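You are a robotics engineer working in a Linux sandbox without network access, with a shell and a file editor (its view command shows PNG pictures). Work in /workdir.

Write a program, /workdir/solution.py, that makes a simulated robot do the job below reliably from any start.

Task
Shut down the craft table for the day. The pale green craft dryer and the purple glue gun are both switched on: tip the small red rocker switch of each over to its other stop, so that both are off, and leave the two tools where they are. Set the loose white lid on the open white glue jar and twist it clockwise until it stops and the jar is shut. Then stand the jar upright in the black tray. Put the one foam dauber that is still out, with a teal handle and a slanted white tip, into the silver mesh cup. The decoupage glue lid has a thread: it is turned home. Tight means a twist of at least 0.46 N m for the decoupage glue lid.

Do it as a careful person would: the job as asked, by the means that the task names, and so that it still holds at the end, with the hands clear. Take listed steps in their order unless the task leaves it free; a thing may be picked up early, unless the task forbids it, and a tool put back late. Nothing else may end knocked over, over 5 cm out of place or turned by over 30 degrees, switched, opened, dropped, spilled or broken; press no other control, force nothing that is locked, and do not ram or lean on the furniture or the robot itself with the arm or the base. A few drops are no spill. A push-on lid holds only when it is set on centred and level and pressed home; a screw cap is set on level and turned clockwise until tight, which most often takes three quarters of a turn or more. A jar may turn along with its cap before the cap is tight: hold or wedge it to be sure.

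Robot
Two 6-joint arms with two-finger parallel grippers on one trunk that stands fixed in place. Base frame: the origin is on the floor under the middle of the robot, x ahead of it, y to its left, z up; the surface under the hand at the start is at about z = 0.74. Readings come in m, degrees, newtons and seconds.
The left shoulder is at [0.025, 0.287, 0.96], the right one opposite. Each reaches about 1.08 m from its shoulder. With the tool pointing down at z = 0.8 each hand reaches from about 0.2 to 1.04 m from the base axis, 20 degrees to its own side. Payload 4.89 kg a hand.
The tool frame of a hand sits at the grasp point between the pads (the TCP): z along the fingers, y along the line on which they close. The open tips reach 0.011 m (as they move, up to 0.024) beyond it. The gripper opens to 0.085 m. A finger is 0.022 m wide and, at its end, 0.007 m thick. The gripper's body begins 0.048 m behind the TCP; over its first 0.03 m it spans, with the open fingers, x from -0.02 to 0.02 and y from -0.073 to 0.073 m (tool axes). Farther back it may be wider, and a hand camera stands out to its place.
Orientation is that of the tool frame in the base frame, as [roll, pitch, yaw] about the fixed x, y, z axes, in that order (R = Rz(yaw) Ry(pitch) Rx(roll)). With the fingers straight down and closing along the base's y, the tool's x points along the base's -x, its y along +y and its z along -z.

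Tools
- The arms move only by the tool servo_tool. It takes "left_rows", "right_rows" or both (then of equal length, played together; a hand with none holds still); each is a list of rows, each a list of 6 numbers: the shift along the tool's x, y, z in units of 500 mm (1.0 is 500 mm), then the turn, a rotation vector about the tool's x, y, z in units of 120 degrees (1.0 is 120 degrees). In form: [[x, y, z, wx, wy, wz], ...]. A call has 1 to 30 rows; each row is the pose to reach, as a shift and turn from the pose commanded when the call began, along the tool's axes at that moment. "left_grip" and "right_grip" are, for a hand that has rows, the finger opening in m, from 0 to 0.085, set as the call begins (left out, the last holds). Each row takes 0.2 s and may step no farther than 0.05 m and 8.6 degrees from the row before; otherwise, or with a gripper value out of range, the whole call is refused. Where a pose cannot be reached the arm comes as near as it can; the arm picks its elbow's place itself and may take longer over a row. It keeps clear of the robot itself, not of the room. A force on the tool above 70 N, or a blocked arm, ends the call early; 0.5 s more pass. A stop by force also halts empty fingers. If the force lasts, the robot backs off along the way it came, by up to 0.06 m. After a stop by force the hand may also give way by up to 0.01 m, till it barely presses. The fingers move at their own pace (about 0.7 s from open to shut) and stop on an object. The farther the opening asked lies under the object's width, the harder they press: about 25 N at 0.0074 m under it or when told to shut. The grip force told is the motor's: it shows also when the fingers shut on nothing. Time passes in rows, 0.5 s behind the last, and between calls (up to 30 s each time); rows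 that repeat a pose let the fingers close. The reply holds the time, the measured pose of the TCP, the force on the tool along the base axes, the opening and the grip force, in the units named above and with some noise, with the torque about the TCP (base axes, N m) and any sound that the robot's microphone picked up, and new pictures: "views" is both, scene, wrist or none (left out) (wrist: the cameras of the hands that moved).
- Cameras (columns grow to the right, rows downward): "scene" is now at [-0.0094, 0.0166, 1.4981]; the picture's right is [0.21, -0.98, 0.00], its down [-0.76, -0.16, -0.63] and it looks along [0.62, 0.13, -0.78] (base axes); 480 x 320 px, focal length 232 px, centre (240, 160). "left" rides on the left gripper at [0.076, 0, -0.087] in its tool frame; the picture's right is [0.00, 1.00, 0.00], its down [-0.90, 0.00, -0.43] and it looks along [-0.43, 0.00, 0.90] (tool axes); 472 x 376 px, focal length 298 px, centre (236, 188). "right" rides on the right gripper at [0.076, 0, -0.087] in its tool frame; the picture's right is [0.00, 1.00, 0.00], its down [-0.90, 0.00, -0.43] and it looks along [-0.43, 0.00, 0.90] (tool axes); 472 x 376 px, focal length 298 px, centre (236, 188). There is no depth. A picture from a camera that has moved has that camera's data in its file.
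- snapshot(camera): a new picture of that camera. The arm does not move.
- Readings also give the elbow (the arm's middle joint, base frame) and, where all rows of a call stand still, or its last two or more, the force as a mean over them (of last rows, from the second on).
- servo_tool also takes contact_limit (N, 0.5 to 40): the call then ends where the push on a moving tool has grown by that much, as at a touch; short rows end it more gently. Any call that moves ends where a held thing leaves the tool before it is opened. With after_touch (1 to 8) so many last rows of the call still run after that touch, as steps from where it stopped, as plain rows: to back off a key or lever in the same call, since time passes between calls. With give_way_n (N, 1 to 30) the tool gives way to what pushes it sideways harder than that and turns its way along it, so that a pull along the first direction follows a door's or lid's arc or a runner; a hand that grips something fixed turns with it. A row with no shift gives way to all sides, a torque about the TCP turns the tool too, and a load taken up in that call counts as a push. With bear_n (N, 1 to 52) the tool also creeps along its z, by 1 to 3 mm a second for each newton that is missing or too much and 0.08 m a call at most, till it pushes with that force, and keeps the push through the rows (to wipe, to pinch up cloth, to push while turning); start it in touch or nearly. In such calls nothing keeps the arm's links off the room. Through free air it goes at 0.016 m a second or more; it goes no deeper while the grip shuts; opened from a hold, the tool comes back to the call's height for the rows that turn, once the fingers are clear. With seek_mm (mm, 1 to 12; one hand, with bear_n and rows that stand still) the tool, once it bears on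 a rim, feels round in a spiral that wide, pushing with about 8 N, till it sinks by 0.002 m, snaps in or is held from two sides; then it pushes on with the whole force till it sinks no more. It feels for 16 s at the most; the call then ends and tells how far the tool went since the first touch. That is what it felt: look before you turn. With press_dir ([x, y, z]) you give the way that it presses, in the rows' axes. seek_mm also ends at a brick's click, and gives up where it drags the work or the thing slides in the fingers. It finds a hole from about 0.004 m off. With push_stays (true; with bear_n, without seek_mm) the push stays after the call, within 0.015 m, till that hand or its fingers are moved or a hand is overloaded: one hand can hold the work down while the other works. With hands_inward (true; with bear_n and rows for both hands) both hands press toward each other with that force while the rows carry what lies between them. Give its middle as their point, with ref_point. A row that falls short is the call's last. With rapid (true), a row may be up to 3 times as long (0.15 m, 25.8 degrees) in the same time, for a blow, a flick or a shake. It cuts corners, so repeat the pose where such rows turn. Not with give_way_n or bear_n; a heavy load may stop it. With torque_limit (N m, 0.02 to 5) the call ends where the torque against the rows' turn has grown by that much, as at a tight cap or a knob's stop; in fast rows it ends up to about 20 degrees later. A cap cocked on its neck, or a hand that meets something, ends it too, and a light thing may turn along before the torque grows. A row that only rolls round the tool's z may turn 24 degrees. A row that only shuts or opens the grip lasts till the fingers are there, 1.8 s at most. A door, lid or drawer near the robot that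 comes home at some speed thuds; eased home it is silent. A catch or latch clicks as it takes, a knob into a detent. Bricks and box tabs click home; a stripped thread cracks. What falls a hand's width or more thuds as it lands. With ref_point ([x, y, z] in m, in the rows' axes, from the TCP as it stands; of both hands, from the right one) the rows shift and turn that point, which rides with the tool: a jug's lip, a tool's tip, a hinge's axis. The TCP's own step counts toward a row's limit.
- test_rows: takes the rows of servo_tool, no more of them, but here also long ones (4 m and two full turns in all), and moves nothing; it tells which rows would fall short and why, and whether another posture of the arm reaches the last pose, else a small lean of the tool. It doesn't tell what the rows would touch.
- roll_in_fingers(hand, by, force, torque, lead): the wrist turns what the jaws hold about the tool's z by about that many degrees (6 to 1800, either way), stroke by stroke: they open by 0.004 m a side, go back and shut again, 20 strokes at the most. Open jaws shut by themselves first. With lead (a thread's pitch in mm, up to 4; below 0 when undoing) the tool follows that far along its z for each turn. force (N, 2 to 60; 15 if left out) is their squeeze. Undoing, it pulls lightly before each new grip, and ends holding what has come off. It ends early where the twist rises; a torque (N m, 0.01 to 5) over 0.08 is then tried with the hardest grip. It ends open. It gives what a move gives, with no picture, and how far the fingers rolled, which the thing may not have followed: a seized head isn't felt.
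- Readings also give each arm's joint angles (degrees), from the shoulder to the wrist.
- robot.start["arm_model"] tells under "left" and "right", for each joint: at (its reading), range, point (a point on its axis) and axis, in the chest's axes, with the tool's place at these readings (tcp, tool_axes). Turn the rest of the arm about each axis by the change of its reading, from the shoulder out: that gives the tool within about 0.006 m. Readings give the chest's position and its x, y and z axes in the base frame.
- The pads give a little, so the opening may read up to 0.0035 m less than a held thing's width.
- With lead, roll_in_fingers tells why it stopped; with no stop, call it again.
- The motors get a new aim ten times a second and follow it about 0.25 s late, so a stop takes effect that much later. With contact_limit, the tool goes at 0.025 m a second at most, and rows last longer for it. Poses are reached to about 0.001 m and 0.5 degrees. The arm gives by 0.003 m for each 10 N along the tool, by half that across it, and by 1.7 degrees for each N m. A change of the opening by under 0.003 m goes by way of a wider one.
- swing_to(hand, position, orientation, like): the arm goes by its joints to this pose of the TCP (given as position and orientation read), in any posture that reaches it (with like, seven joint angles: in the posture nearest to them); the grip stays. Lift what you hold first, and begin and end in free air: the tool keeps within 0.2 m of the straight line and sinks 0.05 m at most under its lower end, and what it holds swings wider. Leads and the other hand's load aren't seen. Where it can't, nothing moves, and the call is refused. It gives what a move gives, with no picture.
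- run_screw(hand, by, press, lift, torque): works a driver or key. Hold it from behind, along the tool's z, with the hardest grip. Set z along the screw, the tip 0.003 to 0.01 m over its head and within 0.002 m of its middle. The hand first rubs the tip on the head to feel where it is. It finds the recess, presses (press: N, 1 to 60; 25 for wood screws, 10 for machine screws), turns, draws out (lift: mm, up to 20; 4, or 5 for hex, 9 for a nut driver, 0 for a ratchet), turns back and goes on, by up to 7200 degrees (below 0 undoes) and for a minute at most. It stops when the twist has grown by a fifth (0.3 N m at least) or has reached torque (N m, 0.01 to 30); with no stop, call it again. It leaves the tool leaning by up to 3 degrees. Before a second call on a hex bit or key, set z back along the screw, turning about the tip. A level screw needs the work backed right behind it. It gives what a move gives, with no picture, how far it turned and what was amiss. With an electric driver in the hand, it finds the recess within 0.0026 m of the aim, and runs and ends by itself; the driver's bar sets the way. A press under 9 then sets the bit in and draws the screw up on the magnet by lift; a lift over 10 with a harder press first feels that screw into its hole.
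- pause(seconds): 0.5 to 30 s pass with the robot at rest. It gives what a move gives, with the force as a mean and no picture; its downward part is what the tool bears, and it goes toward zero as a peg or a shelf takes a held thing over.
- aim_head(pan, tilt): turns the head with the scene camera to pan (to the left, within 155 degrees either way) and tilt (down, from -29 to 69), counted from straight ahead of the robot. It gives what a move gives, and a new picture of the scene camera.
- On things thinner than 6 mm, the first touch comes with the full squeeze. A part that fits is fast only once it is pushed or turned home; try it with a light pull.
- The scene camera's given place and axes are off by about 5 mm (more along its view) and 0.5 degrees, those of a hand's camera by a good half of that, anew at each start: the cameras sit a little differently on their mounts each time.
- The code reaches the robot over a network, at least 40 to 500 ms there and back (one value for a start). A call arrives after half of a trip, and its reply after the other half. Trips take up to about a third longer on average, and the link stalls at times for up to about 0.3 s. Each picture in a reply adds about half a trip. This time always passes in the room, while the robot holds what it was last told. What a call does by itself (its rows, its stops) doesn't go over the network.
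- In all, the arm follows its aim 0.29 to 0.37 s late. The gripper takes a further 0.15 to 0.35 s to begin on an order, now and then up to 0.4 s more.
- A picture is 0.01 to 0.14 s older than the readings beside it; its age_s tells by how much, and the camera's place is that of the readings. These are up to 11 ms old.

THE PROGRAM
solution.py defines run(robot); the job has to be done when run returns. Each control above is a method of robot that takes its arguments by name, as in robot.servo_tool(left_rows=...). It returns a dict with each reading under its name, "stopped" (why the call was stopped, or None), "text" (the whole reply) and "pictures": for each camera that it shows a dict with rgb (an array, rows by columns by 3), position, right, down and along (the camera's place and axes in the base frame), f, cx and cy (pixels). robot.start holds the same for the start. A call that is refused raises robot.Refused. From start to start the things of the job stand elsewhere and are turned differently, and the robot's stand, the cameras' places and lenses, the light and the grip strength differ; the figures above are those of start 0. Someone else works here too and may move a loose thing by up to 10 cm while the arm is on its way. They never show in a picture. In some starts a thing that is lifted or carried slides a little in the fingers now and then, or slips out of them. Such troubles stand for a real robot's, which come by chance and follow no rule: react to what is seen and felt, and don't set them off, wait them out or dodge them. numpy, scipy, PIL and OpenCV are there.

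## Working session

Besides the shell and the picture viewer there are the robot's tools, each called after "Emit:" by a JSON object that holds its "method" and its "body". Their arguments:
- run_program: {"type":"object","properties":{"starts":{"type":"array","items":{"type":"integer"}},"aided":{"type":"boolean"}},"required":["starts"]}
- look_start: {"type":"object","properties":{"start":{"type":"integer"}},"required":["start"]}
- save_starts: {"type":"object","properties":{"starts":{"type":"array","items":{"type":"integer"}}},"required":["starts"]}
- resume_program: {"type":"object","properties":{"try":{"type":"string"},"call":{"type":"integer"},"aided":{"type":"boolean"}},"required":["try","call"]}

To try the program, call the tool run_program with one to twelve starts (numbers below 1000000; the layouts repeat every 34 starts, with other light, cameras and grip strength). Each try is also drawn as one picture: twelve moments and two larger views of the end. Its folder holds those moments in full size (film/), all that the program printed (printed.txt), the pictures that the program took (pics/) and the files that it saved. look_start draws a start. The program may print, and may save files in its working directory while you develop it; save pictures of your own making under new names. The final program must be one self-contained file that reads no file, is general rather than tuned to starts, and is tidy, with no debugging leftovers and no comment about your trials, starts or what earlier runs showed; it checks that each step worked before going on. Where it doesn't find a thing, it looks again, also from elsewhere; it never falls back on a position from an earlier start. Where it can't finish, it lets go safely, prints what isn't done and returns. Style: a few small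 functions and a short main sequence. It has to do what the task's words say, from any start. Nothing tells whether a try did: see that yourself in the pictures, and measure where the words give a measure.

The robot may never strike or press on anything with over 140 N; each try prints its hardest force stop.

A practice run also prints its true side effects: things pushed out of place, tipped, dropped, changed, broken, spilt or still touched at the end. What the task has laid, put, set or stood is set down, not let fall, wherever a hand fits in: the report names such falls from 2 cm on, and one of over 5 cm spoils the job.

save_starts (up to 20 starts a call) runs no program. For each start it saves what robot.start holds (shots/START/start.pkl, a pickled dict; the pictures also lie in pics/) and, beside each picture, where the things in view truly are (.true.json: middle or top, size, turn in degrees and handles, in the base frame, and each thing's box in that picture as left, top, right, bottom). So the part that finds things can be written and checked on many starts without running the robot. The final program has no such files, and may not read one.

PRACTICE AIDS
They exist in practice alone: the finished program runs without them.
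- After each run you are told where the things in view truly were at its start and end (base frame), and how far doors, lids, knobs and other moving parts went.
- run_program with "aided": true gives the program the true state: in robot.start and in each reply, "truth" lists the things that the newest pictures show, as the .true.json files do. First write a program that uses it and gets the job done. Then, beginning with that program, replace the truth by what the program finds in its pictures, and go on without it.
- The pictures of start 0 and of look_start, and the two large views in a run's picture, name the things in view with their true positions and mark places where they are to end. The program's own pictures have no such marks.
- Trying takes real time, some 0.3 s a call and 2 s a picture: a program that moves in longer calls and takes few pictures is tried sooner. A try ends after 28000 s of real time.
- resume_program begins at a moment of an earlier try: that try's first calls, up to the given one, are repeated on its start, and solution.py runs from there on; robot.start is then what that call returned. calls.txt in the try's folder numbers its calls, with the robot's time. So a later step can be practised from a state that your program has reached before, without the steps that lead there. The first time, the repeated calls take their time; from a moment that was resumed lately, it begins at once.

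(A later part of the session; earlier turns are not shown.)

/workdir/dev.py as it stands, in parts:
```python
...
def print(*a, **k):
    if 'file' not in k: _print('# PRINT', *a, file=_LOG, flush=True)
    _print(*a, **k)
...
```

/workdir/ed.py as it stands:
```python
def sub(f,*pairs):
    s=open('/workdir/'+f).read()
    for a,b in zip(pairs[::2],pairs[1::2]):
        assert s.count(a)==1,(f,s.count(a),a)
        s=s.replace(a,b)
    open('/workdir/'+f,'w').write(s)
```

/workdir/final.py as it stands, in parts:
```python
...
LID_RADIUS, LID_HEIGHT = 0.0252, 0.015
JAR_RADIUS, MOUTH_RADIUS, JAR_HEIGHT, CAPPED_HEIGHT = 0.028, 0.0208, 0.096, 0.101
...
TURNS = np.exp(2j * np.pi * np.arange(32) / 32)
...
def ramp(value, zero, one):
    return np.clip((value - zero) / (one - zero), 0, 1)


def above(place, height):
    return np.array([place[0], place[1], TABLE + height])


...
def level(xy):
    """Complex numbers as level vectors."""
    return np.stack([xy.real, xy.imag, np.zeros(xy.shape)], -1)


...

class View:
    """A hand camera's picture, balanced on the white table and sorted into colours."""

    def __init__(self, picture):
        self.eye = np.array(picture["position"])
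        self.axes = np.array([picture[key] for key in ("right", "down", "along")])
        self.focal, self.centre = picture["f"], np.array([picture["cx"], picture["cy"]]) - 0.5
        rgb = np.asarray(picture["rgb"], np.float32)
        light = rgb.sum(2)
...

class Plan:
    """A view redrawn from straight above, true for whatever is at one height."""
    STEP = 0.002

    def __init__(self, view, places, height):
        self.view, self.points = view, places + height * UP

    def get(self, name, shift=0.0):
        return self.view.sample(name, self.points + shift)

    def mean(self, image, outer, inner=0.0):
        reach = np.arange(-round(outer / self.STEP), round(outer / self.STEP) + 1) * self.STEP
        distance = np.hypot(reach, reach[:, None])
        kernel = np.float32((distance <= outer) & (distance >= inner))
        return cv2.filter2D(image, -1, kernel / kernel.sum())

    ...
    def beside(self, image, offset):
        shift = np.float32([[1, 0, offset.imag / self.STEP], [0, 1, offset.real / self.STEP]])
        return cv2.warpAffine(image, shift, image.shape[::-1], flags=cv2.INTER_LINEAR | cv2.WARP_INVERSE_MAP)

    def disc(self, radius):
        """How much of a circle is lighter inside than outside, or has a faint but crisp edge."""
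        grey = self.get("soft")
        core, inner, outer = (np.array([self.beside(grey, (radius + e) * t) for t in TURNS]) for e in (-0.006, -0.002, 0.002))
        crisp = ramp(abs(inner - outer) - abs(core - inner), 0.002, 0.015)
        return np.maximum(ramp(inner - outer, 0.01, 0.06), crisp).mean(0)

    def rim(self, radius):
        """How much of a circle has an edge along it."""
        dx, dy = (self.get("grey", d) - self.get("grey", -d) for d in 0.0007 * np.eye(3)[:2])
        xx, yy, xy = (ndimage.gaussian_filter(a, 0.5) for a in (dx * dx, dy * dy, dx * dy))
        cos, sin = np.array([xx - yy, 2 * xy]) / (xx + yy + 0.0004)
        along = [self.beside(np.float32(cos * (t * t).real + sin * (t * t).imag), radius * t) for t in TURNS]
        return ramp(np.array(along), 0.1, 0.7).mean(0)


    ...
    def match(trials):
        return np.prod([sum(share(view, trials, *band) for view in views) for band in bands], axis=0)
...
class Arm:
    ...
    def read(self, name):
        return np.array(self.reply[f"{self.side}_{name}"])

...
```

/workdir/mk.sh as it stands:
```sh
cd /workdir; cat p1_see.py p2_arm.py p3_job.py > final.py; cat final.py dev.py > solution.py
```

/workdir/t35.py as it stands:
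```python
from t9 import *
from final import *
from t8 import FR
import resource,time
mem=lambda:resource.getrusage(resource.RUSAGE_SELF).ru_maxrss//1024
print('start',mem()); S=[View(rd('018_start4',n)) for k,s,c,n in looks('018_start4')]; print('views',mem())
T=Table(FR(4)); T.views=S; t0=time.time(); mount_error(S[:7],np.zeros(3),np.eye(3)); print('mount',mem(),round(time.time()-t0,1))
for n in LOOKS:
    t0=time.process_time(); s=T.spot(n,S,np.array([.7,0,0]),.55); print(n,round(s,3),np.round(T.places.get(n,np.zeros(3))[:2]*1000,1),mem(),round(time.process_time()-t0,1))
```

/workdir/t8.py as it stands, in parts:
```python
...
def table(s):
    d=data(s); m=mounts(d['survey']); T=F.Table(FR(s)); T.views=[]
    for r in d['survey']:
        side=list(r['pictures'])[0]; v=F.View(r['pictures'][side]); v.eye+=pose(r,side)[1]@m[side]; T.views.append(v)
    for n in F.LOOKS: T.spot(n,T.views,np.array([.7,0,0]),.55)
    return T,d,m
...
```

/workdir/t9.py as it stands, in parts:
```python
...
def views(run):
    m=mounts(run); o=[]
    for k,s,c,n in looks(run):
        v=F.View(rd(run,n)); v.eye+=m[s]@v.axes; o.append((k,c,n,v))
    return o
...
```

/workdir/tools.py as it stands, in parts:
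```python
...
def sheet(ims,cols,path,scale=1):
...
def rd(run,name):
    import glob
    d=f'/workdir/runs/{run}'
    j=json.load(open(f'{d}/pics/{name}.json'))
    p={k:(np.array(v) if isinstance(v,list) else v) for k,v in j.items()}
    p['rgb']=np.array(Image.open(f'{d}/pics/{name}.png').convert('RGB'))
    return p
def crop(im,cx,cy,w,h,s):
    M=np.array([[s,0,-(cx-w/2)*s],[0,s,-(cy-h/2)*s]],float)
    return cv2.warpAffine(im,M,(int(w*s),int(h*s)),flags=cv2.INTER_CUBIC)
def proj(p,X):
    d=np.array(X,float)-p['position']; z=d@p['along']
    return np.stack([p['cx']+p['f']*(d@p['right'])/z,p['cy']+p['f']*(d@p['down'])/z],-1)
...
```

```bash
cd /workdir && cat > e7.py <<'E'
from ed import sub
s=open('p1_see.py').read()
a=s.index('class View:'); b=s.index('class Plan:')
s=s[:a]+'''# How far a pixel has each colour, from its red, green and blue as shares of the white table's.
COLOURS = dict(
    mesh=lambda r, g, b: ramp(abs(r / b - 1), 0.2, 0.12) * ramp(g, 0.22, 0.3) * ramp(g, 0.88, 0.75),
    cream=lambda r, g, b: ramp(g / b, 1.02, 1.05) * ramp(r / g, 0.97, 1.0) * ramp(r / b, 1.4, 1.25) * ramp(g, 0.3, 0.4),
    warm=lambda r, g, b: ramp(r / b, 1.02, 1.05) * ramp(r / b, 1.25, 1.15) * ramp(g, 0.4, 0.5),
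    blue=lambda r, g, b: ramp(b / r, 1.15, 1.35),
    teal=lambda r, g, b: ramp(b / r, 1.15, 1.35) * ramp(b / g, 1.0, 1.08) * ramp(g / r, 1.1, 1.2) * ramp(g, 0.58, 0.48),
    green=lambda r, g, b: ramp(g / r, 1.1, 1.3) * ramp(b / g, 1.05, 1.0),
    mint=lambda r, g, b: ramp(2 * g / (r + b), 1.02, 1.04) * ramp(g, 0.55, 0.7),
    purple=lambda r, g, b: ramp(b / g, 1.15, 1.3) * ramp(r / g, 1.05, 1.15) * ramp(b / r, 0.95, 1.05),
    orange=lambda r, g, b: ramp(r / g, 1.3, 1.5) * ramp(g / b, 1.4, 1.7),
    red=lambda r, g, b: ramp(r / g, 1.6, 2.2) * ramp(g / b, 1.6, 1.35),
    rocker=lambda r, g, b: ramp(r, 0.25, 0.7) * ramp(r / g, 1.0, 1.3),
    lamp=lambda r, g, b: cv2.erode(np.minimum(r - b, g / 2), np.ones((3, 3))))


class View:
    """A hand camera's picture, balanced on the white table."""

    def __init__(self, picture):
        self.eye = np.array(picture["position"])
        self.axes = np.array([picture[key] for key in ("right", "down", "along")])
        self.focal, self.centre = picture["f"], np.array([picture["cx"], picture["cy"]]) - 0.5
        rgb = np.asarray(picture["rgb"], np.float32)
        light = rgb.sum(2)
        rgb = rgb / np.median(rgb[light >= np.percentile(light, 65)], axis=0)
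        grey = rgb.mean(2)
        self.channels = r, g, b = cv2.split(cv2.GaussianBlur(rgb, (0, 0), 0.8) + 0.03)
        across, down = (np.indices(grey.shape)[::-1].T - self.centre).T / self.focal
        clear = np.float32((down < 0.12) | (abs(across) < 0.3) & (down < 0.55))
        self.maps = dict(grey=grey, soft=cv2.GaussianBlur(grey, (0, 0), 1.2), clear=clear,
                         bare=cv2.erode(clear * (g > 0.65) * (abs(r / b - 1) < 0.15), np.ones((5, 5))),
                         black=ramp(grey, 0.42, 0.3) * ramp(r / g, 1.12, 1.05))

    def sample(self, name, points):
        """A map's or colour's values where a two-dimensional array of points appears; zero outside the picture."""
        image = self.maps[name] if name in self.maps else COLOURS[name](*self.channels)
        local = (points - self.eye) @ self.axes.T
        pixel = np.float32(self.centre + self.focal * local[..., :2] / np.maximum(local[..., 2:], 1e-3))
        return cv2.remap(image, pixel[..., 0], pixel[..., 1], cv2.INTER_LINEAR)


'''+s[b:]
open('p1_see.py','w').write(s)
sub('p1_see.py','''        grey = self.get("soft")
        core, inner, outer = (np.array([self.beside(grey, (radius + e) * t) for t in TURNS]) for e in (-0.006, -0.002, 0.002))
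        crisp = ramp(abs(inner - outer) - abs(core - inner), 0.002, 0.015)
        return np.maximum(ramp(inner - outer, 0.01, 0.06), crisp).mean(0)
''','''        grey, total = self.get("soft"), 0
        for turn in TURNS:
            core, inner, outer = (self.beside(grey, (radius + e) * turn) for e in (-0.006, -0.002, 0.002))
            crisp = ramp(abs(inner - outer) - abs(core - inner), 0.002, 0.015)
            total += np.maximum(ramp(inner - outer, 0.01, 0.06), crisp)
        return total / len(TURNS)
''','''        along = [self.beside(np.float32(cos * (t * t).real + sin * (t * t).imag), radius * t) for t in TURNS]
        return ramp(np.array(along), 0.1, 0.7).mean(0)
''','''        along = (self.beside(np.float32(cos * (t * t).real + sin * (t * t).imag), radius * t) for t in TURNS)
        return sum(ramp(edge, 0.1, 0.7) for edge in along) / len(TURNS)
''')
E
python3 e7.py; sh mk.sh; python3 t35.py; cat > t36.py <<'E'
from t9 import *
from final import *
def closelooks(run,name):
    """(log no, View, picture name, place, score) of each close look at a thing"""
    V={k:(n,v) for k,c,n,v in views(run)}; o=[]; n=0
    for l in open(f'runs/{run}/log.txt'):
        if l[0]!='#': n=int(l.split()[0])
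        m=re.match(r'# spot %s \[(.*)\].*score (\S+)'%name,l)
        if m and n in V: o.append((n,V[n][1],V[n][0],np.array(m[1].split(),float),float(m[2])))
    return o
R18=['018_start%d'%s for s in (42,11,13,14,15,16,17,18,20)]
if __name__=='__main__':
    A=sorted([(s,run,n,v,nm,p) for run in R18 for n,v,nm,p,s in closelooks(run,'capped jar')],key=lambda x:x[0]); ims=[]
    for s,run,n,v,nm,p in A[:10]:
        span=np.arange(-.06,.06,.002); P=above(p,0)+level(span[:,None]+1j*span); pl=Plan(v,P,CAPPED_HEIGHT)
        g=pl.get('soft'); bl=pl.mean(abs(g-pl.mean(g,.006)),.02)[30,30]; bu=(pl.mean(g,.01)-pl.mean(g,.021,.017))[30,30]
        print(run,n,s,'disc %.2f blotch %.3f bulge %.3f grey %.2f'%(pl.disc(LID_RADIUS)[29:32,29:32].max(),bl,bu,pl.mean(g,.02)[30,30]))
        q=rd(run,nm); uv=proj(q,p); ims.append(crop(q['rgb'],uv[0],uv[1],150,150,1.8))
    sheet(ims,5,'o.png')
E
python3 t36.py
```

```text
start 82
views 187
mount 221 0.1
dryer 0.665 [ 937.8 -226.6] 251 1.9
gun 0.556 [1017.5   -8.3] 252 2.4
lid 0.735 [653.2 -20.4] 253 4.3
open jar 0.858 [ 514.3 -197.5] 254 4.2
capped jar 0.271 [0. 0.] 254 4.3
tray 0.667 [393.8  10.7] 254 2.1
cup 0.726 [869.7 236.4] 254 3.5
blue tub 0.911 [964.2 193.2] 254 1.2
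dauber 0.515 [ 513.5 -328.6] 269 1.8
upturned lid 0.344 [0. 0.] 269 3.8
lying jar 0.268 [0. 0.] 269 1.6
lying dauber 0.514 [0. 0.] 269 1.6
018_start16 84 0.44 disc 0.87 blotch 0.003 bulge 0.003 grey 1.01
018_start17 100 0.45 disc 0.82 blotch 0.008 bulge -0.004 grey 0.94
018_start13 89 0.48 disc 0.84 blotch 0.002 bulge 0.001 grey 1.01
018_start14 142 0.48 disc 0.85 blotch 0.004 bulge -0.002 grey 1.00
018_start17 96 0.48 disc 0.83 blotch 0.004 bulge 0.001 grey 0.94
018_start15 135 0.49 disc 0.90 blotch 0.004 bulge -0.003 grey 0.99
018_start16 138 0.5 disc 0.86 blotch 0.004 bulge 0.000 grey 1.01
018_start42 87 0.57 disc 0.88 blotch 0.003 bulge -0.007 grey 0.95
018_start15 145 0.57 disc 0.89 blotch 0.003 bulge -0.002 grey 0.94
018_start18 87 0.57 disc 0.90 blotch 0.003 bulge -0.008 grey 1.02
```

View /workdir/o.png

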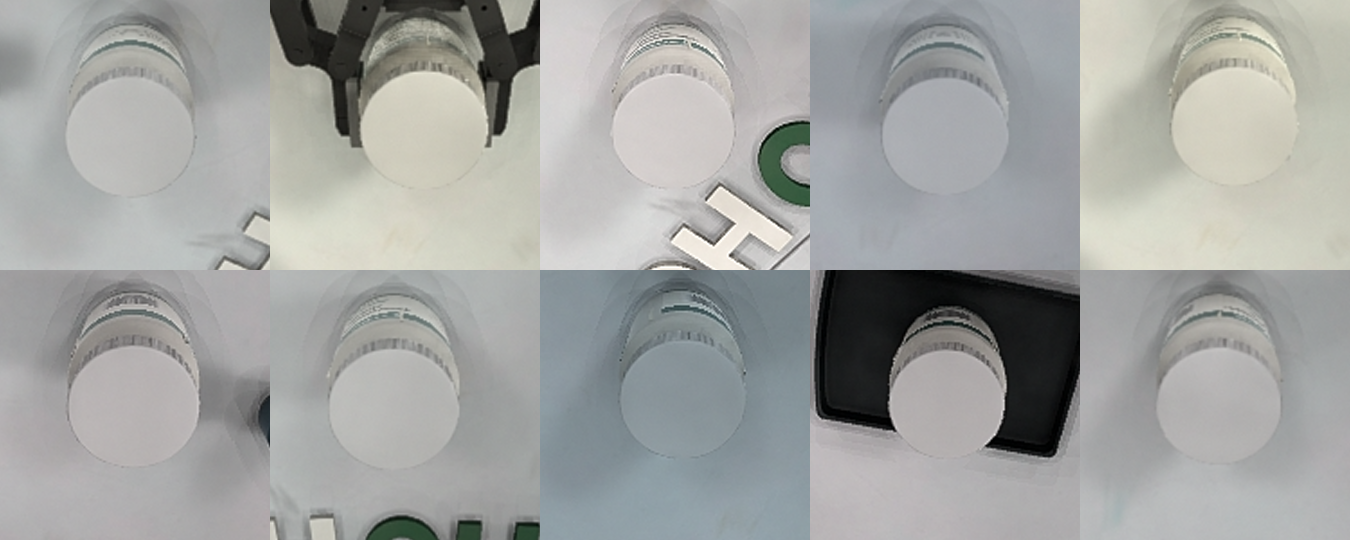

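```bash
cd /workdir && cat mk.sh && wc -l p1_see.py p2_arm.py p3_job.py dev.py && cat p1_see.py
```

```text
cd /workdir; cat p1_see.py p2_arm.py p3_job.py > final.py; cat final.py dev.py > solution.py
  313 p1_see.py
  323 p2_arm.py
  354 p3_job.py
   43 dev.py
 1033 total
"""Shuts down the craft table: both tools off, the jar shut and in the tray, the dauber in the cup."""
from collections import namedtuple

import cv2
import numpy as np
from scipy import ndimage
from scipy.spatial.distance import cdist
from scipy.spatial.transform import Rotation

# Lengths are in metres; a "height" counts from the table top.
TABLE = 0.74
LID_RADIUS, LID_HEIGHT = 0.0252, 0.015
JAR_RADIUS, MOUTH_RADIUS, JAR_HEIGHT, CAPPED_HEIGHT = 0.028, 0.0208, 0.096, 0.101
CUP_RADIUS, CUP_HEIGHT = 0.0455, 0.103
DAUBER_RADIUS, DAUBER_HEIGHT = 0.0155, 0.098
TRAY_SIZE, TRAY_HEIGHT = (0.153, 0.099), 0.016
ROCKER_SIZE = (0.021, 0.013)

UP = np.array([0.0, 0.0, 1.0])
TURNS = np.exp(2j * np.pi * np.arange(32) / 32)


class Setback(Exception):
    """A step did not work out and has to be taken again."""


# ---------------------------------------------------------------- geometry

def grid(*axes):
    return np.stack(np.meshgrid(*axes, indexing="ij"), -1).reshape(-1, len(axes))


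def ramp(value, zero, one):
    return np.clip((value - zero) / (one - zero), 0, 1)


def above(place, height):
    return np.array([place[0], place[1], TABLE + height])


def heading(degrees):
    return np.array([np.cos(np.radians(degrees)), np.sin(np.radians(degrees)), 0.0])


def bearing(vector):
    return np.degrees(np.arctan2(vector[1], vector[0]))


def apart(a, b):
    return np.linalg.norm((a - b)[..., :2], axis=-1)


def level(xy):
    """Complex numbers as level vectors."""
    return np.stack([xy.real, xy.imag, np.zeros(xy.shape)], -1)


def tool(yaw=0.0, lean=0.0, roll=0.0):
    """Tool axes with the fingers leaning from straight down towards yaw, rolled about their length."""
    return Rotation.from_euler("ZYZ", [yaw, 180 - lean, roll], degrees=True).as_matrix()


def climb(score, start, span, steps=13, rounds=4):
    """The best of ever finer grids of trials around a start, and its score."""
    best, span = np.array(start, float), np.array(span, float)
    for _ in range(rounds):
        trials = best + grid(*[np.linspace(-s, s, steps) if s else [0] for s in span])
        values = score(trials)
        best, span = trials[np.argmax(values)], span * 3 / (steps - 1)
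    return best, values.max()


# ---------------------------------------------------------------- seeing

# How far a pixel has each colour, from its red, green and blue as shares of the white table's.
COLOURS = dict(
    mesh=lambda r, g, b: ramp(abs(r / b - 1), 0.2, 0.12) * ramp(g, 0.22, 0.3) * ramp(g, 0.88, 0.75),
    cream=lambda r, g, b: ramp(g / b, 1.02, 1.05) * ramp(r / g, 0.97, 1.0) * ramp(r / b, 1.4, 1.25) * ramp(g, 0.3, 0.4),
    warm=lambda r, g, b: ramp(r / b, 1.02, 1.05) * ramp(r / b, 1.25, 1.15) * ramp(g, 0.4, 0.5),
    blue=lambda r, g, b: ramp(b / r, 1.15, 1.35),
    teal=lambda r, g, b: ramp(b / r, 1.15, 1.35) * ramp(b / g, 1.0, 1.08) * ramp(g / r, 1.1, 1.2) * ramp(g, 0.58, 0.48),
    green=lambda r, g, b: ramp(g / r, 1.1, 1.3) * ramp(b / g, 1.05, 1.0),
    mint=lambda r, g, b: ramp(2 * g / (r + b), 1.02, 1.04) * ramp(g, 0.55, 0.7),
    purple=lambda r, g, b: ramp(b / g, 1.15, 1.3) * ramp(r / g, 1.05, 1.15) * ramp(b / r, 0.95, 1.05),
    orange=lambda r, g, b: ramp(r / g, 1.3, 1.5) * ramp(g / b, 1.4, 1.7),
    red=lambda r, g, b: ramp(r / g, 1.6, 2.2) * ramp(g / b, 1.6, 1.35),
    rocker=lambda r, g, b: ramp(r, 0.25, 0.7) * ramp(r / g, 1.0, 1.3),
    lamp=lambda r, g, b: cv2.erode(np.minimum(r - b, g / 2), np.ones((3, 3))))


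class View:
    """A hand camera's picture, balanced on the white table."""

    def __init__(self, picture):
        self.eye = np.array(picture["position"])
        self.axes = np.array([picture[key] for key in ("right", "down", "along")])
        self.focal, self.centre = picture["f"], np.array([picture["cx"], picture["cy"]]) - 0.5
        rgb = np.asarray(picture["rgb"], np.float32)
        light = rgb.sum(2)
        rgb = rgb / np.median(rgb[light >= np.percentile(light, 65)], axis=0)
        grey = rgb.mean(2)
        self.channels = r, g, b = cv2.split(cv2.GaussianBlur(rgb, (0, 0), 0.8) + 0.03)
        across, down = (np.indices(grey.shape)[::-1].T - self.centre).T / self.focal
        clear = np.float32((down < 0.12) | (abs(across) < 0.3) & (down < 0.55))
        self.maps = dict(grey=grey, soft=cv2.GaussianBlur(grey, (0, 0), 1.2), clear=clear,
                         bare=cv2.erode(clear * (g > 0.65) * (abs(r / b - 1) < 0.15), np.ones((5, 5))),
                         black=ramp(grey, 0.42, 0.3) * ramp(r / g, 1.12, 1.05))

    def sample(self, name, points):
        """A map's or colour's values where a two-dimensional array of points appears; zero outside the picture."""
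        image = self.maps[name] if name in self.maps else COLOURS[name](*self.channels)
        local = (points - self.eye) @ self.axes.T
        pixel = np.float32(self.centre + self.focal * local[..., :2] / np.maximum(local[..., 2:], 1e-3))
        return cv2.remap(image, pixel[..., 0], pixel[..., 1], cv2.INTER_LINEAR)


class Plan:
    """A view redrawn from straight above, true for whatever is at one height."""
    STEP = 0.002

    def __init__(self, view, places, height):
        self.view, self.points = view, places + height * UP

    def get(self, name, shift=0.0):
        return self.view.sample(name, self.points + shift)

    def mean(self, image, outer, inner=0.0):
        reach = np.arange(-round(outer / self.STEP), round(outer / self.STEP) + 1) * self.STEP
        distance = np.hypot(reach, reach[:, None])
        kernel = np.float32((distance <= outer) & (distance >= inner))
        return cv2.filter2D(image, -1, kernel / kernel.sum())

    def share(self, name, outer, inner=0.0):
        return self.mean(self.get(name), outer, inner)

    def beside(self, image, offset):
        shift = np.float32([[1, 0, offset.imag / self.STEP], [0, 1, offset.real / self.STEP]])
        return cv2.warpAffine(image, shift, image.shape[::-1], flags=cv2.INTER_LINEAR | cv2.WARP_INVERSE_MAP)

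    def disc(self, radius):
        """How much of a circle is lighter inside than outside, or has a faint but crisp edge."""
        grey, total = self.get("soft"), 0
        for turn in TURNS:
            core, inner, outer = (self.beside(grey, (radius + e) * turn) for e in (-0.006, -0.002, 0.002))
            crisp = ramp(abs(inner - outer) - abs(core - inner), 0.002, 0.015)
            total += np.maximum(ramp(inner - outer, 0.01, 0.06), crisp)
        return total / len(TURNS)

    def rim(self, radius):
        """How much of a circle has an edge along it."""
        dx, dy = (self.get("grey", d) - self.get("grey", -d) for d in 0.0007 * np.eye(3)[:2])
        xx, yy, xy = (ndimage.gaussian_filter(a, 0.5) for a in (dx * dx, dy * dy, dx * dy))
        cos, sin = np.array([xx - yy, 2 * xy]) / (xx + yy + 0.0004)
        along = (self.beside(np.float32(cos * (t * t).real + sin * (t * t).imag), radius * t) for t in TURNS)
        return sum(ramp(edge, 0.1, 0.7) for edge in along) / len(TURNS)


def like_lid(plan):
    grey = plan.get("soft")
    blotches = plan.mean(abs(grey - plan.mean(grey, 0.006)), 0.02)
    bulge = plan.mean(grey, 0.01) - plan.mean(grey, 0.021, 0.017)
    flat = ramp(blotches, 0.02, 0.008) * ramp(bulge, 0.045, 0.015)
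    return plan.disc(LID_RADIUS) ** 3 * flat * ramp(plan.mean(grey, 0.02), 0.7, 0.85)


def like_upturned_lid(plan):
    floor, wall = plan.share("grey", 0.01), plan.share("grey", 0.022, 0.018)
    return plan.rim(LID_RADIUS - 0.001) ** 2 * ramp(floor - wall, 0.03, 0.1) * ramp(wall, 0.4, 0.55)


def like_lying_jar(plan):
    return plan.share("warm", 0.028) * ramp(plan.share("green", 0.03), 0.01, 0.06)


def like_lying_dauber(plan):
    return plan.share("teal", 0.014) * ramp(plan.share("warm", 0.045, 0.02), 0.02, 0.08)


def like_open_jar(plan):
    hollow = plan.share("grey", 0.026, 0.022) - plan.share("grey", 0.02, 0.016)
    return plan.rim(MOUTH_RADIUS) ** 2 * ramp(plan.share("cream", 0.019), 0.2, 0.6) * ramp(hollow, -0.08, 0.0)


def like_cup(plan):
    return plan.rim(CUP_RADIUS) ** 2 * ramp(plan.share("mesh", 0.042), 0.2, 0.45)


def like_dauber(plan):
    towards = (plan.view.eye - plan.points) * [1, 1, 0]
    front = plan.get("teal", 0.012 * towards / np.linalg.norm(towards + 1e-9, axis=2, keepdims=True))
    return plan.mean(front, 0.014) * ramp(plan.share("blue", 0.045, 0.03), 0.25, 0.08)


def like_tip(plan):
    grey = plan.get("soft")
    return plan.disc(0.015) ** 3 * ramp(plan.mean(abs(grey - plan.mean(grey, 0.004)), 0.011), 0.04, 0.015)


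def like_tray(plan):
    filled = ramp(plan.share("black", 0.045), 0.6, 0.9)
    return plan.share("black", 0.08) * filled * ramp(plan.share("bare", 0.12, 0.095), 0.15, 0.35)


def like_dryer(plan):
    return plan.share("red", 0.009) * ramp(plan.share("mint", 0.035, 0.015), 0.05, 0.25)


def like_gun(plan):
    on_base = ramp(plan.share("black", 0.025, 0.012), 0.05, 0.2)
    return plan.share("red", 0.009) * on_base * ramp(plan.share("purple", 0.058), 0.005, 0.03)


# name: (how it looks, at what height, least likeness)
LOOKS = {
    "dryer": (like_dryer, 0.063, 0.2),
    "gun": (like_gun, 0.014, 0.12),
    "lid": (like_lid, LID_HEIGHT, 0.65),
    "open jar": (like_open_jar, JAR_HEIGHT, 0.42),
    "capped jar": (like_lid, CAPPED_HEIGHT, 0.55),
    "tray": (like_tray, TRAY_HEIGHT / 2, 0.3),
    "cup": (like_cup, CUP_HEIGHT, 0.35),
    "blue tub": (lambda plan: plan.share("blue", 0.032), 0.04, 0.4),
    "dauber": (like_dauber, 0.026, 0.12),
    "upturned lid": (like_upturned_lid, LID_HEIGHT, 0.55),
    "lying jar": (like_lying_jar, JAR_RADIUS, 0.5),
    "lying dauber": (like_lying_dauber, DAUBER_RADIUS, 0.7),
}
MISTAKEN = {"cup": ["open jar"], "dauber": ["cup", "blue tub"], "upturned lid": ["open jar", "cup"],
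            "lying jar": ["open jar", "capped jar"], "lying dauber": ["cup", "blue tub"]}
# The bands (colour, from, to) of a lying thing, counted from where it is held towards its foot.
LYING = {"lying jar": [("warm", -0.05, -0.022), ("green", -0.019, -0.01), ("warm", -0.007, 0.043)],
         "lying dauber": [("teal", -0.016, 0.016), ("warm", -0.05, -0.02)]}


def likeness(views, like, height, middle, reach):
    """Places on the table within reach of a middle, and how much the views agree that the thing is there."""
    span = np.arange(-reach - 0.06, reach + 0.06, Plan.STEP)
    places = above(middle, 0) + level(span[:, None] + 1j * span)
    total = count = 0
    for view in views:
        plan = Plan(view, places, height)
        seen = ramp(plan.share("clear", 0.02), 0.7, 1) * ramp(apart(places, view.eye), 0.55, 0.4)
        total, count = total + seen * ndimage.maximum_filter(like(plan).clip(0), 3) ** 1.5, count + seen
    return places, (total / (count + 0.3)) ** (1 / 1.5) * (apart(places, middle) < reach)


def peak(places, score, least):
    """The middle of the highest peak of a score, or None if it is too low."""
    if score.max() < least:
        return None
    top = places[np.unravel_index(score.argmax(), score.shape)]
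    weight = np.maximum(score - 0.8 * score.max(), 0) * (apart(places, top) < 0.04)
    return np.tensordot(weight, places, 2) / weight.sum()


def fit_outline(view, name, middle, outline, outward, slack, yaw=0.0, turn=0.0):
    """Shifts and turns an outline (complex numbers) until a map falls most steeply across it."""
    def contrast(trials):
        spin = np.exp(1j * np.radians(trials[:, 2:]))
        inner, outer = (view.sample(name, middle + level(trials[:, :2] @ [[1], [1j]] + spin * (outline + e * outward)))
                        for e in (-1, 1))
        return np.tanh((inner - outer) / 0.2).mean(1)
    (x, y, yaw), _ = climb(contrast, [0, 0, yaw], [slack, slack, turn], 25)
    return middle + [x, y, 0], yaw


def fit_circle(view, middle, radius, light=True):
    return fit_outline(view, "grey", middle, radius * TURNS, (0.0006 if light else -0.0006) * TURNS, 0.008)[0]


def rectangle(size):
    """Points along a rectangle's sides, and the outward direction at each."""
    outward = np.repeat([1, 1j, -1, -1j], 10)
    square = outward * (1 + 1j * np.tile(np.linspace(-0.75, 0.75, 10), 4))
    return (square.real * size[0] + 1j * square.imag * size[1]) / 2, outward


def fit_rectangle(view, name, middle, size, yaw, turn):
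    outline, outward = rectangle(size)
    return fit_outline(view, name, middle, outline, outward * size[0] / 25, size[0] / 5, yaw, turn)


def fit_lying(views, bands, middle, radius):
    """Where a lying thing is to be held and the bearing of its foot, from the side that it shows to each view."""
    def share(view, trials, colour, start, end):
        along, side = grid(np.linspace(start, end, 8), np.linspace(-0.9, 0.9, 5)).T[..., None]
        axis = level(np.exp(1j * np.radians(trials[:, 2:])))
        across = np.cross(axis, view.eye - middle)
        across *= radius / np.linalg.norm(across, axis=2, keepdims=True)
        surface = along * axis + side * across + np.sqrt(1 - side ** 2) * np.cross(across, axis)
        return view.sample(colour, middle + level(trials[:, :2] @ [[1], [1j]]) + surface).mean(1)

    def match(trials):
        return np.prod([sum(share(view, trials, *band) for view in views) for band in bands], axis=0)
    (x, y, yaw), _ = climb(match, [0, 0, 0], [0.03, 0.03, 180], 21, 3)
    return middle + [x, y, 0], yaw


def mount_error(views, position, axes):
    """How far a camera sits from its stated place, judged by where its own open fingertips appear."""
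    view = views[-1]
    view.maps["fingers"] = np.sqrt(cv2.GaussianBlur(np.max([v.maps["grey"] for v in views], 0).clip(0, 1), (0, 0), 0.8))
    edge = np.vstack([grid([0.0083], np.linspace(0.0445, 0.0485, 8), [0.0105]),
                      grid(np.linspace(-0.007, 0.003, 8), [0.0425], [0.0105])])
    outward = np.repeat([[0.75, 0, 0.66], [0, -1, 0]], 8, axis=0)
    edge, outward = (np.vstack([a, a * [1, -1, 1]]) for a in (edge, outward))

    def contrast(shifts, reach):
        outer, inner = (view.sample("fingers", position + (edge + e * outward - shifts[:, None]) @ axes.T)
                        for e in (reach, -reach))
        return (outer - inner).mean(1)
    rough, _ = climb(lambda shifts: contrast(shifts, 0.0012), np.zeros(3), [0.014] * 3, 23, 1)
    return climb(lambda shifts: contrast(shifts, 0.0006), rough, [0.003] * 3)[0]
```

```bash
cd /workdir && cat p2_arm.py
```

```text
# ---------------------------------------------------------------- moving

UPRIGHT = np.array([0.0, 10, 0, 85, 90, 90, 0])
FLIPPED = np.array([0.0, 10, 0, 130, 40, -90, 0])
OPEN = 0.085
Hold = namedtuple("Hold", "opening width squeeze")
BY_LID, BY_JAR = Hold(0.07, 2 * LID_RADIUS, 0.0), Hold(0.08, 2 * JAR_RADIUS, 0.0)
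BY_HANDLE, BY_FOAM = Hold(0.055, 2 * DAUBER_RADIUS, 0.0), Hold(0.06, 0.014, 0.012)


def hand_points(opening):
    """Points throughout the fingers, knuckles, camera and wrist, in tool axes."""
    tip, gap = np.interp(opening, [0, 0.05, OPEN], [0.024, 0.021, 0.011]), opening / 2
    knuckle = np.interp(opening, [0, OPEN], [0.062, 0.075])
    boxes = [(-0.011, 0.011, gap, gap + 0.007, tip - 0.006, tip),
             (-0.011, 0.011, gap, gap + 0.013, tip - 0.04, tip - 0.006),
             (-0.014, 0.014, gap, gap + 0.033, tip - 0.055, tip - 0.046),
             (-0.007, 0.007, gap, knuckle, -0.09, -0.062),
             (-0.02, 0.02, 0.005, 0.042, -0.09, -0.048),
             (0.065, 0.1, 0.013, 0.013, -0.117, -0.08),
             (-0.055, -0.03, 0.018, 0.018, -0.125, -0.08)]
    half = np.vstack([grid(*[np.linspace(a, b, int((b - a) / 0.012) + 2) for a, b in np.reshape(box, (3, 2))])
                      for box in boxes])
    wrist = 0.04 * level(TURNS[::3]) - np.arange(0.09, 0.2, 0.015)[:, None, None] * UP
    return np.unique(np.vstack([half, half * [1, -1, 1], *wrist]), axis=0)


class Arm:
    """One arm with its gripper and camera."""

    def __init__(self, robot, side):
        self.robot, self.side, self.sign = robot, side, 1 if side == "left" else -1
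        self.model = {key: np.array(value) for key, value in robot.start["arm_model"][side].items()}
        self.chest = np.array(robot.start["chest position"])
        self.home = np.array([0.36, self.sign * 0.42, 1.1])
        self.mount = None
        self.load = None
        self.note(robot.start, np.zeros(3))

    def note(self, reply, aim):
        """Takes in a reply. The aim, from which the next rows count, is eased towards the measured place."""
        self.reply = reply
        self.position = self.read("position")
        self.aim = aim + (self.position - aim) * ramp(np.linalg.norm(self.position - aim), 0.0005, 0.003)
        self.axes = Rotation.from_euler("xyz", self.read("orientation"), degrees=True).as_matrix()
        self.width = float(self.read("gripper_width"))
        return reply["stopped"]

    def read(self, name):
        return np.array(self.reply[f"{self.side}_{name}"])

    def kinematics(self, joints):
        """The tool's place and axes, and a point on and the direction of every joint's axis."""
        turn, shift, points, hinges = np.eye(3), self.chest, [], []
        for axis, point, angle in zip(self.model["axis"], self.model["point"], np.radians(joints - self.model["at"])):
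            points.append(turn @ point + shift)
            hinges.append(turn @ axis)
            turn = turn @ cv2.Rodrigues(axis * angle)[0]
            shift = points[-1] - turn @ point
        return turn @ self.model["tcp"] + shift, turn @ self.model["tool_axes"].T, np.array(points), np.array(hinges)

    def joints_for(self, position, axes, joints=UPRIGHT):
        """Joint angles for a pose, in the posture of the given ones and clear of the stops; None if out of reach."""
        low, high = self.model["range"].T
        spare = np.minimum(10, (high - low) / 2)
        for _ in range(30):
            at, facing, points, hinges = self.kinematics(joints)
            error = np.r_[position - at, 0.3 * Rotation.from_matrix(axes @ facing.T).as_rotvec()]
            if np.linalg.norm(error) < 0.0005:
                return joints
            jacobian = np.vstack([np.cross(hinges, at - points).T, 0.3 * hinges.T])
            step = np.degrees(jacobian.T @ np.linalg.solve(jacobian @ jacobian.T + 1e-4 * np.eye(6), error))
            joints = np.clip(joints + step * min(1, 25 / abs(step).max()), low + spare, high - spare)
        return None

    def reaches(self, position, axes):
        return self.joints_for(position, axes) is not None

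    def servo(self, rows, grip=None, **options):
        if grip is not None:
            options[self.side + "_grip"] = grip
        aim = self.aim + self.axes @ rows[-1][:3] * 0.5
        return self.note(self.robot.servo_tool(**{self.side + "_rows": np.array(rows).tolist()}, **options), aim)

    def move(self, position, axes=None, touch=None, **options):
        """Goes straight to a pose. With a touch force it stops at a touch, and returns whether it did."""
        axes = self.axes if axes is None else axes
        if touch:
            options["contact_limit"] = touch
        for _ in range(4):
            shift = self.axes.T @ (position - self.aim)
            turn = Rotation.from_matrix(self.axes.T @ axes).as_rotvec(degrees=True)
            count = min(29, 1 + int(max(np.linalg.norm(shift) / (0.004 if touch else 0.035), np.linalg.norm(turn) / 8)))
            rows = [np.r_[shift / 0.5, turn / 120] * min(k / count, 1) for k in range(1, count + 2)]
            stopped = self.servo(rows, **options)
            if self.load and (self.read("finger_force") < 1 or self.width < self.load[0] - 0.008):
                self.load = None
                raise Setback("it slipped out of the fingers")
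            if stopped and not touch:
                raise Setback(stopped)
            if stopped or np.linalg.norm(position - self.position) < 0.015:
                return bool(stopped)
        raise Setback(f"the {self.side} arm fell short")

    def settle(self, position, axes, **options):
        """Goes to a pose gently and corrects what error is left."""
        for _ in range(3):
            if self.move(position, axes, touch=5, **options):
                raise Setback("something is in the hand's way")
            if np.linalg.norm(position - self.position) < 0.001 and abs(axes - self.axes).max() < 0.012:
                break

    def over(self, place, axes, height):
        """The point above a place, drawn in towards the trunk as far as the arm needs to reach it."""
        points = [above(place * share, height) for share in np.arange(1, 0.85, -0.015)]
        return next((point for point in points if self.reaches(point, axes)), points[0])

    def travel(self, position, axes, grip=None, height=0.23):
        """Goes up, across over everything on the table, and down."""
        height = max(height, position[2] - TABLE)
        if self.position[2] < TABLE + height - 0.02:
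            self.move(self.over(self.position, self.axes, min(height, 0.23)))
        if np.trace(self.axes.T @ axes) < 0.5:
            self.move(above((self.position + position) / 2 * [0.85, 1, 1], height + 0.03), tool())
        self.move(self.over(position, axes, height), axes, grip=grip)
        if np.linalg.norm(position - self.position) > 0.005:
            self.move(position, axes)

    def swing(self, position, axes, posture):
        joints = self.joints_for(position, axes, posture)
        angles = Rotation.from_matrix(axes).as_euler("xyz", degrees=True)
        if joints is None or self.note(self.robot.swing_to(
                hand=self.side, position=position.tolist(), orientation=angles.tolist(), like=joints.tolist()), position):
            raise Setback(f"the {self.side} arm cannot turn its wrist over")

    def grip(self, width):
        self.load = None
        self.servo(np.zeros((4, 6)), grip=width)

    def take(self, position, axes, hold):
        """Goes to a thing, closes on it and remembers where it was taken from."""
        self.settle(position, axes, grip=hold.opening)
        self.grip(hold.squeeze)
        if abs(self.width - hold.width) > 0.007 or self.read("finger_force") < 1.5:
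            raise Setback("the fingers did not get hold of it")
        self.load = self.width, self.position, self.axes

    def look(self):
        self.servo(np.zeros((1, 6)), views="wrist")
        view = View(self.reply["pictures"][self.side])
        if self.mount is not None:
            view.eye += self.mount @ view.axes
        return view

    def park(self):
        """Puts back what the hand still carries, lets go and goes home."""
        if self.load:
            _, position, axes = self.load
            self.travel(position + 0.02 * UP, axes)
            self.move(position - 0.003 * UP, touch=3)
        if np.linalg.norm(self.position - self.home) < 0.01:
            return
        if self.read("finger_force") > 1 and self.width > 0.005:
            self.grip(min(self.width + 0.025, OPEN))
        if self.read("joint angles")[5] < 0:
            if self.position[2] < TABLE + 0.1:
                self.move(self.position - 0.08 * self.axes[:, 2])
            self.move(above(self.position, 0.3))
            self.swing(self.home, tool(), UPRIGHT)
        elif self.position[2] < TABLE + 0.1 and self.axes[2, 2] > -0.8:
            self.move(self.position - 0.1 * self.axes[:, 2])
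        self.travel(self.home, tool(), grip=OPEN)


# ---------------------------------------------------------------- the table

# x, y to the arm's own side, lean: where each camera looks from in a survey
STATIONS = [(0.35, 0.33, 15), (0.40, 0.22, -15), (0.35, 0.11, 5), (0.54, 0.13, -10),
            (0.62, 0.32, -10), (0.76, 0.12, -5), (0.86, 0.30, 5)]
# Per tool: the nose's colour, height and distance from the rocker; the lamp; rods (rearward, height, twice; radius).
TOOLS = {
    "dryer": dict(nose=("black", 0.045, 0.06), lamp=-0.018, rods=[(-0.09, 0.028, 0.09, 0.028, 0.027)]),
    "gun": dict(nose=("orange", 0.066, 0.16), lamp=-0.016j,
                rods=[(-0.037, 0.106, -0.14, 0.07, 0.019), (-0.02, 0.113, 0.028, 0.133, 0.004),
                      (-0.034, 0.015, -0.05, 0.09, 0.013)]),
}
UPRIGHTS = {"open jar": (0.03, 0.085), "capped jar": (0.03, 0.085), "dauber": (0.02, 0.088), "cup": (0.05, 0.075)}


def rod(a, b, radius):
    """A row of balls (x, y, z, radius)."""
    count = 2 + int(np.linalg.norm(b - a) / radius * 1.5)
    return np.c_[np.linspace(a, b, count), np.full(count, radius)]


class Table:
    """What is known about the things on the table, and how the hands get at them."""

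    def __init__(self, robot):
        self.arms = [Arm(robot, "left"), Arm(robot, "right")]
        self.views, self.places, self.yaws = [], {}, {}
        self.setbacks, self.chance = 0, np.random.default_rng(0)

    def other(self, arm):
        return self.arms[self.arms[0] is arm]

    def clear_hands(self):
        for arm in sorted(self.arms, key=lambda arm: -arm.position[2]):
            arm.park()

    def survey(self):
        """Looks the whole table over, after each setback from other places."""
        self.clear_hands()
        self.views, self.places = [], {}
        offset = 0.05 * heading(135 * self.setbacks) * (self.setbacks > 0)
        for arm in self.arms:
            views = []
            for x, y, lean in STATIONS:
                arm.travel(np.array([x, arm.sign * y, 1.08]) + offset, tool(0, lean), grip=OPEN)
                views.append(arm.look())
            if arm.mount is None:
                arm.mount = views[-1].axes @ arm.axes @ mount_error(views, arm.position, arm.axes)
                for view in views:
                    view.eye += arm.mount @ view.axes
            self.views += views
            arm.park()
        scores = {name: self.spot(name, self.views, np.array([0.7, 0, 0]), 0.55) for name in LOOKS}
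        self.places.pop(min(["open jar", "capped jar"], key=scores.get), None)

    def spot(self, name, views, middle, reach):
        """Notes where the views show a thing, or that they don't, and returns its likeness."""
        like, height, least = LOOKS[name]
        places, score = likeness(views, like, height, middle, reach)
        score *= places[..., 0] > 0.25
        if name in self.places and (score * (apart(places, self.places[name]) < 0.012)).max() > 0.6 * score.max():
            score, least = score * (apart(places, self.places[name]) < 0.04), 0.6 * least
        for other in MISTAKEN.get(name, []):
            if other in self.places:
                score *= apart(places, self.places[other]) > 0.06
        self.places.pop(name, None)
        place = peak(places, score, least)
        if place is not None and name in TOOLS:
            colour, nose_height, distance = TOOLS[name]["nose"]
            places, share = likeness(views + self.views, lambda plan: plan.share(colour, 0.012), nose_height, place, 0.2)
            nose = peak(places, share * (abs(apart(places, place) - distance) < 0.025), 0.1)
            if nose is None:
                return 0.0
            self.yaws[name] = bearing(place - nose)
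        if place is not None and name in LYING:
            place, self.yaws[name] = fit_lying(views + self.views, LYING[name], above(place, height), height)
        if place is not None:
            self.places[name] = above(place, height)
        return score.max()

    def find(self, name):
        if name not in self.places:
            raise Setback(f"the {name} is not to be seen")
        return self.places[name]

    def recheck(self, name, view):
        """Finds a thing afresh in a close view; tells whether it is still where it was thought to be."""
        before = self.find(name)
        self.spot(name, [view], before, 0.14)
        return apart(self.find(name), before) < 0.012

    def obstacles(self, but=()):
        balls = [np.zeros((1, 4))]
        for name, place in self.places.items():
            if name in UPRIGHTS and name not in but:
                radius, top = UPRIGHTS[name]
                balls.append(rod(above(place, 0.01), above(place, top), radius))
            for u, h, v, k, radius in TOOLS[name]["rods"] if name in TOOLS else []:
                rear = heading(self.yaws[name])
                balls.append(rod(above(place + u * rear, h), above(place + v * rear, k), radius))
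        return np.vstack(balls)

    def crowding(self, points, balls):
        """A cost for points near known things, or low down where no view showed bare table behind them."""
        room = (cdist(points, balls[:, :3]) - balls[:, 3]).min()
        if room < 0.003:
            return np.inf
        low = points[points[:, 2] < TABLE + 0.13][None]
        unseen = np.sum(np.max([view.sample("bare", low) for view in self.views], 0) < 0.5) if low.size else 0
        return 1000 * max(0.016 - room, 0) + 0.1 * unseen

    def choose(self, options, opening, but=(), balls=None, also=None, posture=UPRIGHT):
        """The best of some (cost, arm, position, axes) that the arm reaches with room for its hand and wrist.

        After setbacks chance has a say, so that the same thing isn't tried again and again."""
        balls = self.obstacles(but) if balls is None else np.vstack([self.obstacles(but), balls])
        shape = hand_points(opening)
        rated = []
        for cost, arm, position, axes in options:
            points = position + shape @ axes.T
            if points[shape[:, 2] < -0.04, 2].min() > TABLE + 0.013:
                cost += self.crowding(points, balls) + self.chance.uniform(0, self.setbacks)
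                rated.append((cost, arm, position, axes))
        least, best = np.inf, None
        for cost, *pose in sorted(rated, key=lambda option: option[0]):
            if cost >= least:
                break
            joints = pose[0].joints_for(*pose[1:], posture)
            if joints is not None and (also is None or also(*pose)):
                links = pose[0].kinematics(joints)[2][3:]
                cost += self.crowding(np.linspace(links[:-1], links[1:], 20).reshape(-1, 3) - 0.055 * UP, balls)
                if cost < least:
                    least, best = cost, pose
        if best is None:
            raise Setback("no hand can get there")
        return best

    def approach(self, name, plan, back, aside=0.0, height=0.23):
        """Brings a hand to just short of its planned pose and looks; follows the thing if it has been moved."""
        for _ in range(4):
            arm, position, axes = plan(self.find(name))
            self.other(arm).park()
            arm.travel(position + axes @ [aside, 0, -back], axes, height=height)
            view = arm.look()
            if self.recheck(name, view):
                return arm, axes, view
        raise Setback(f"the {name} does not stay in one place")
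```

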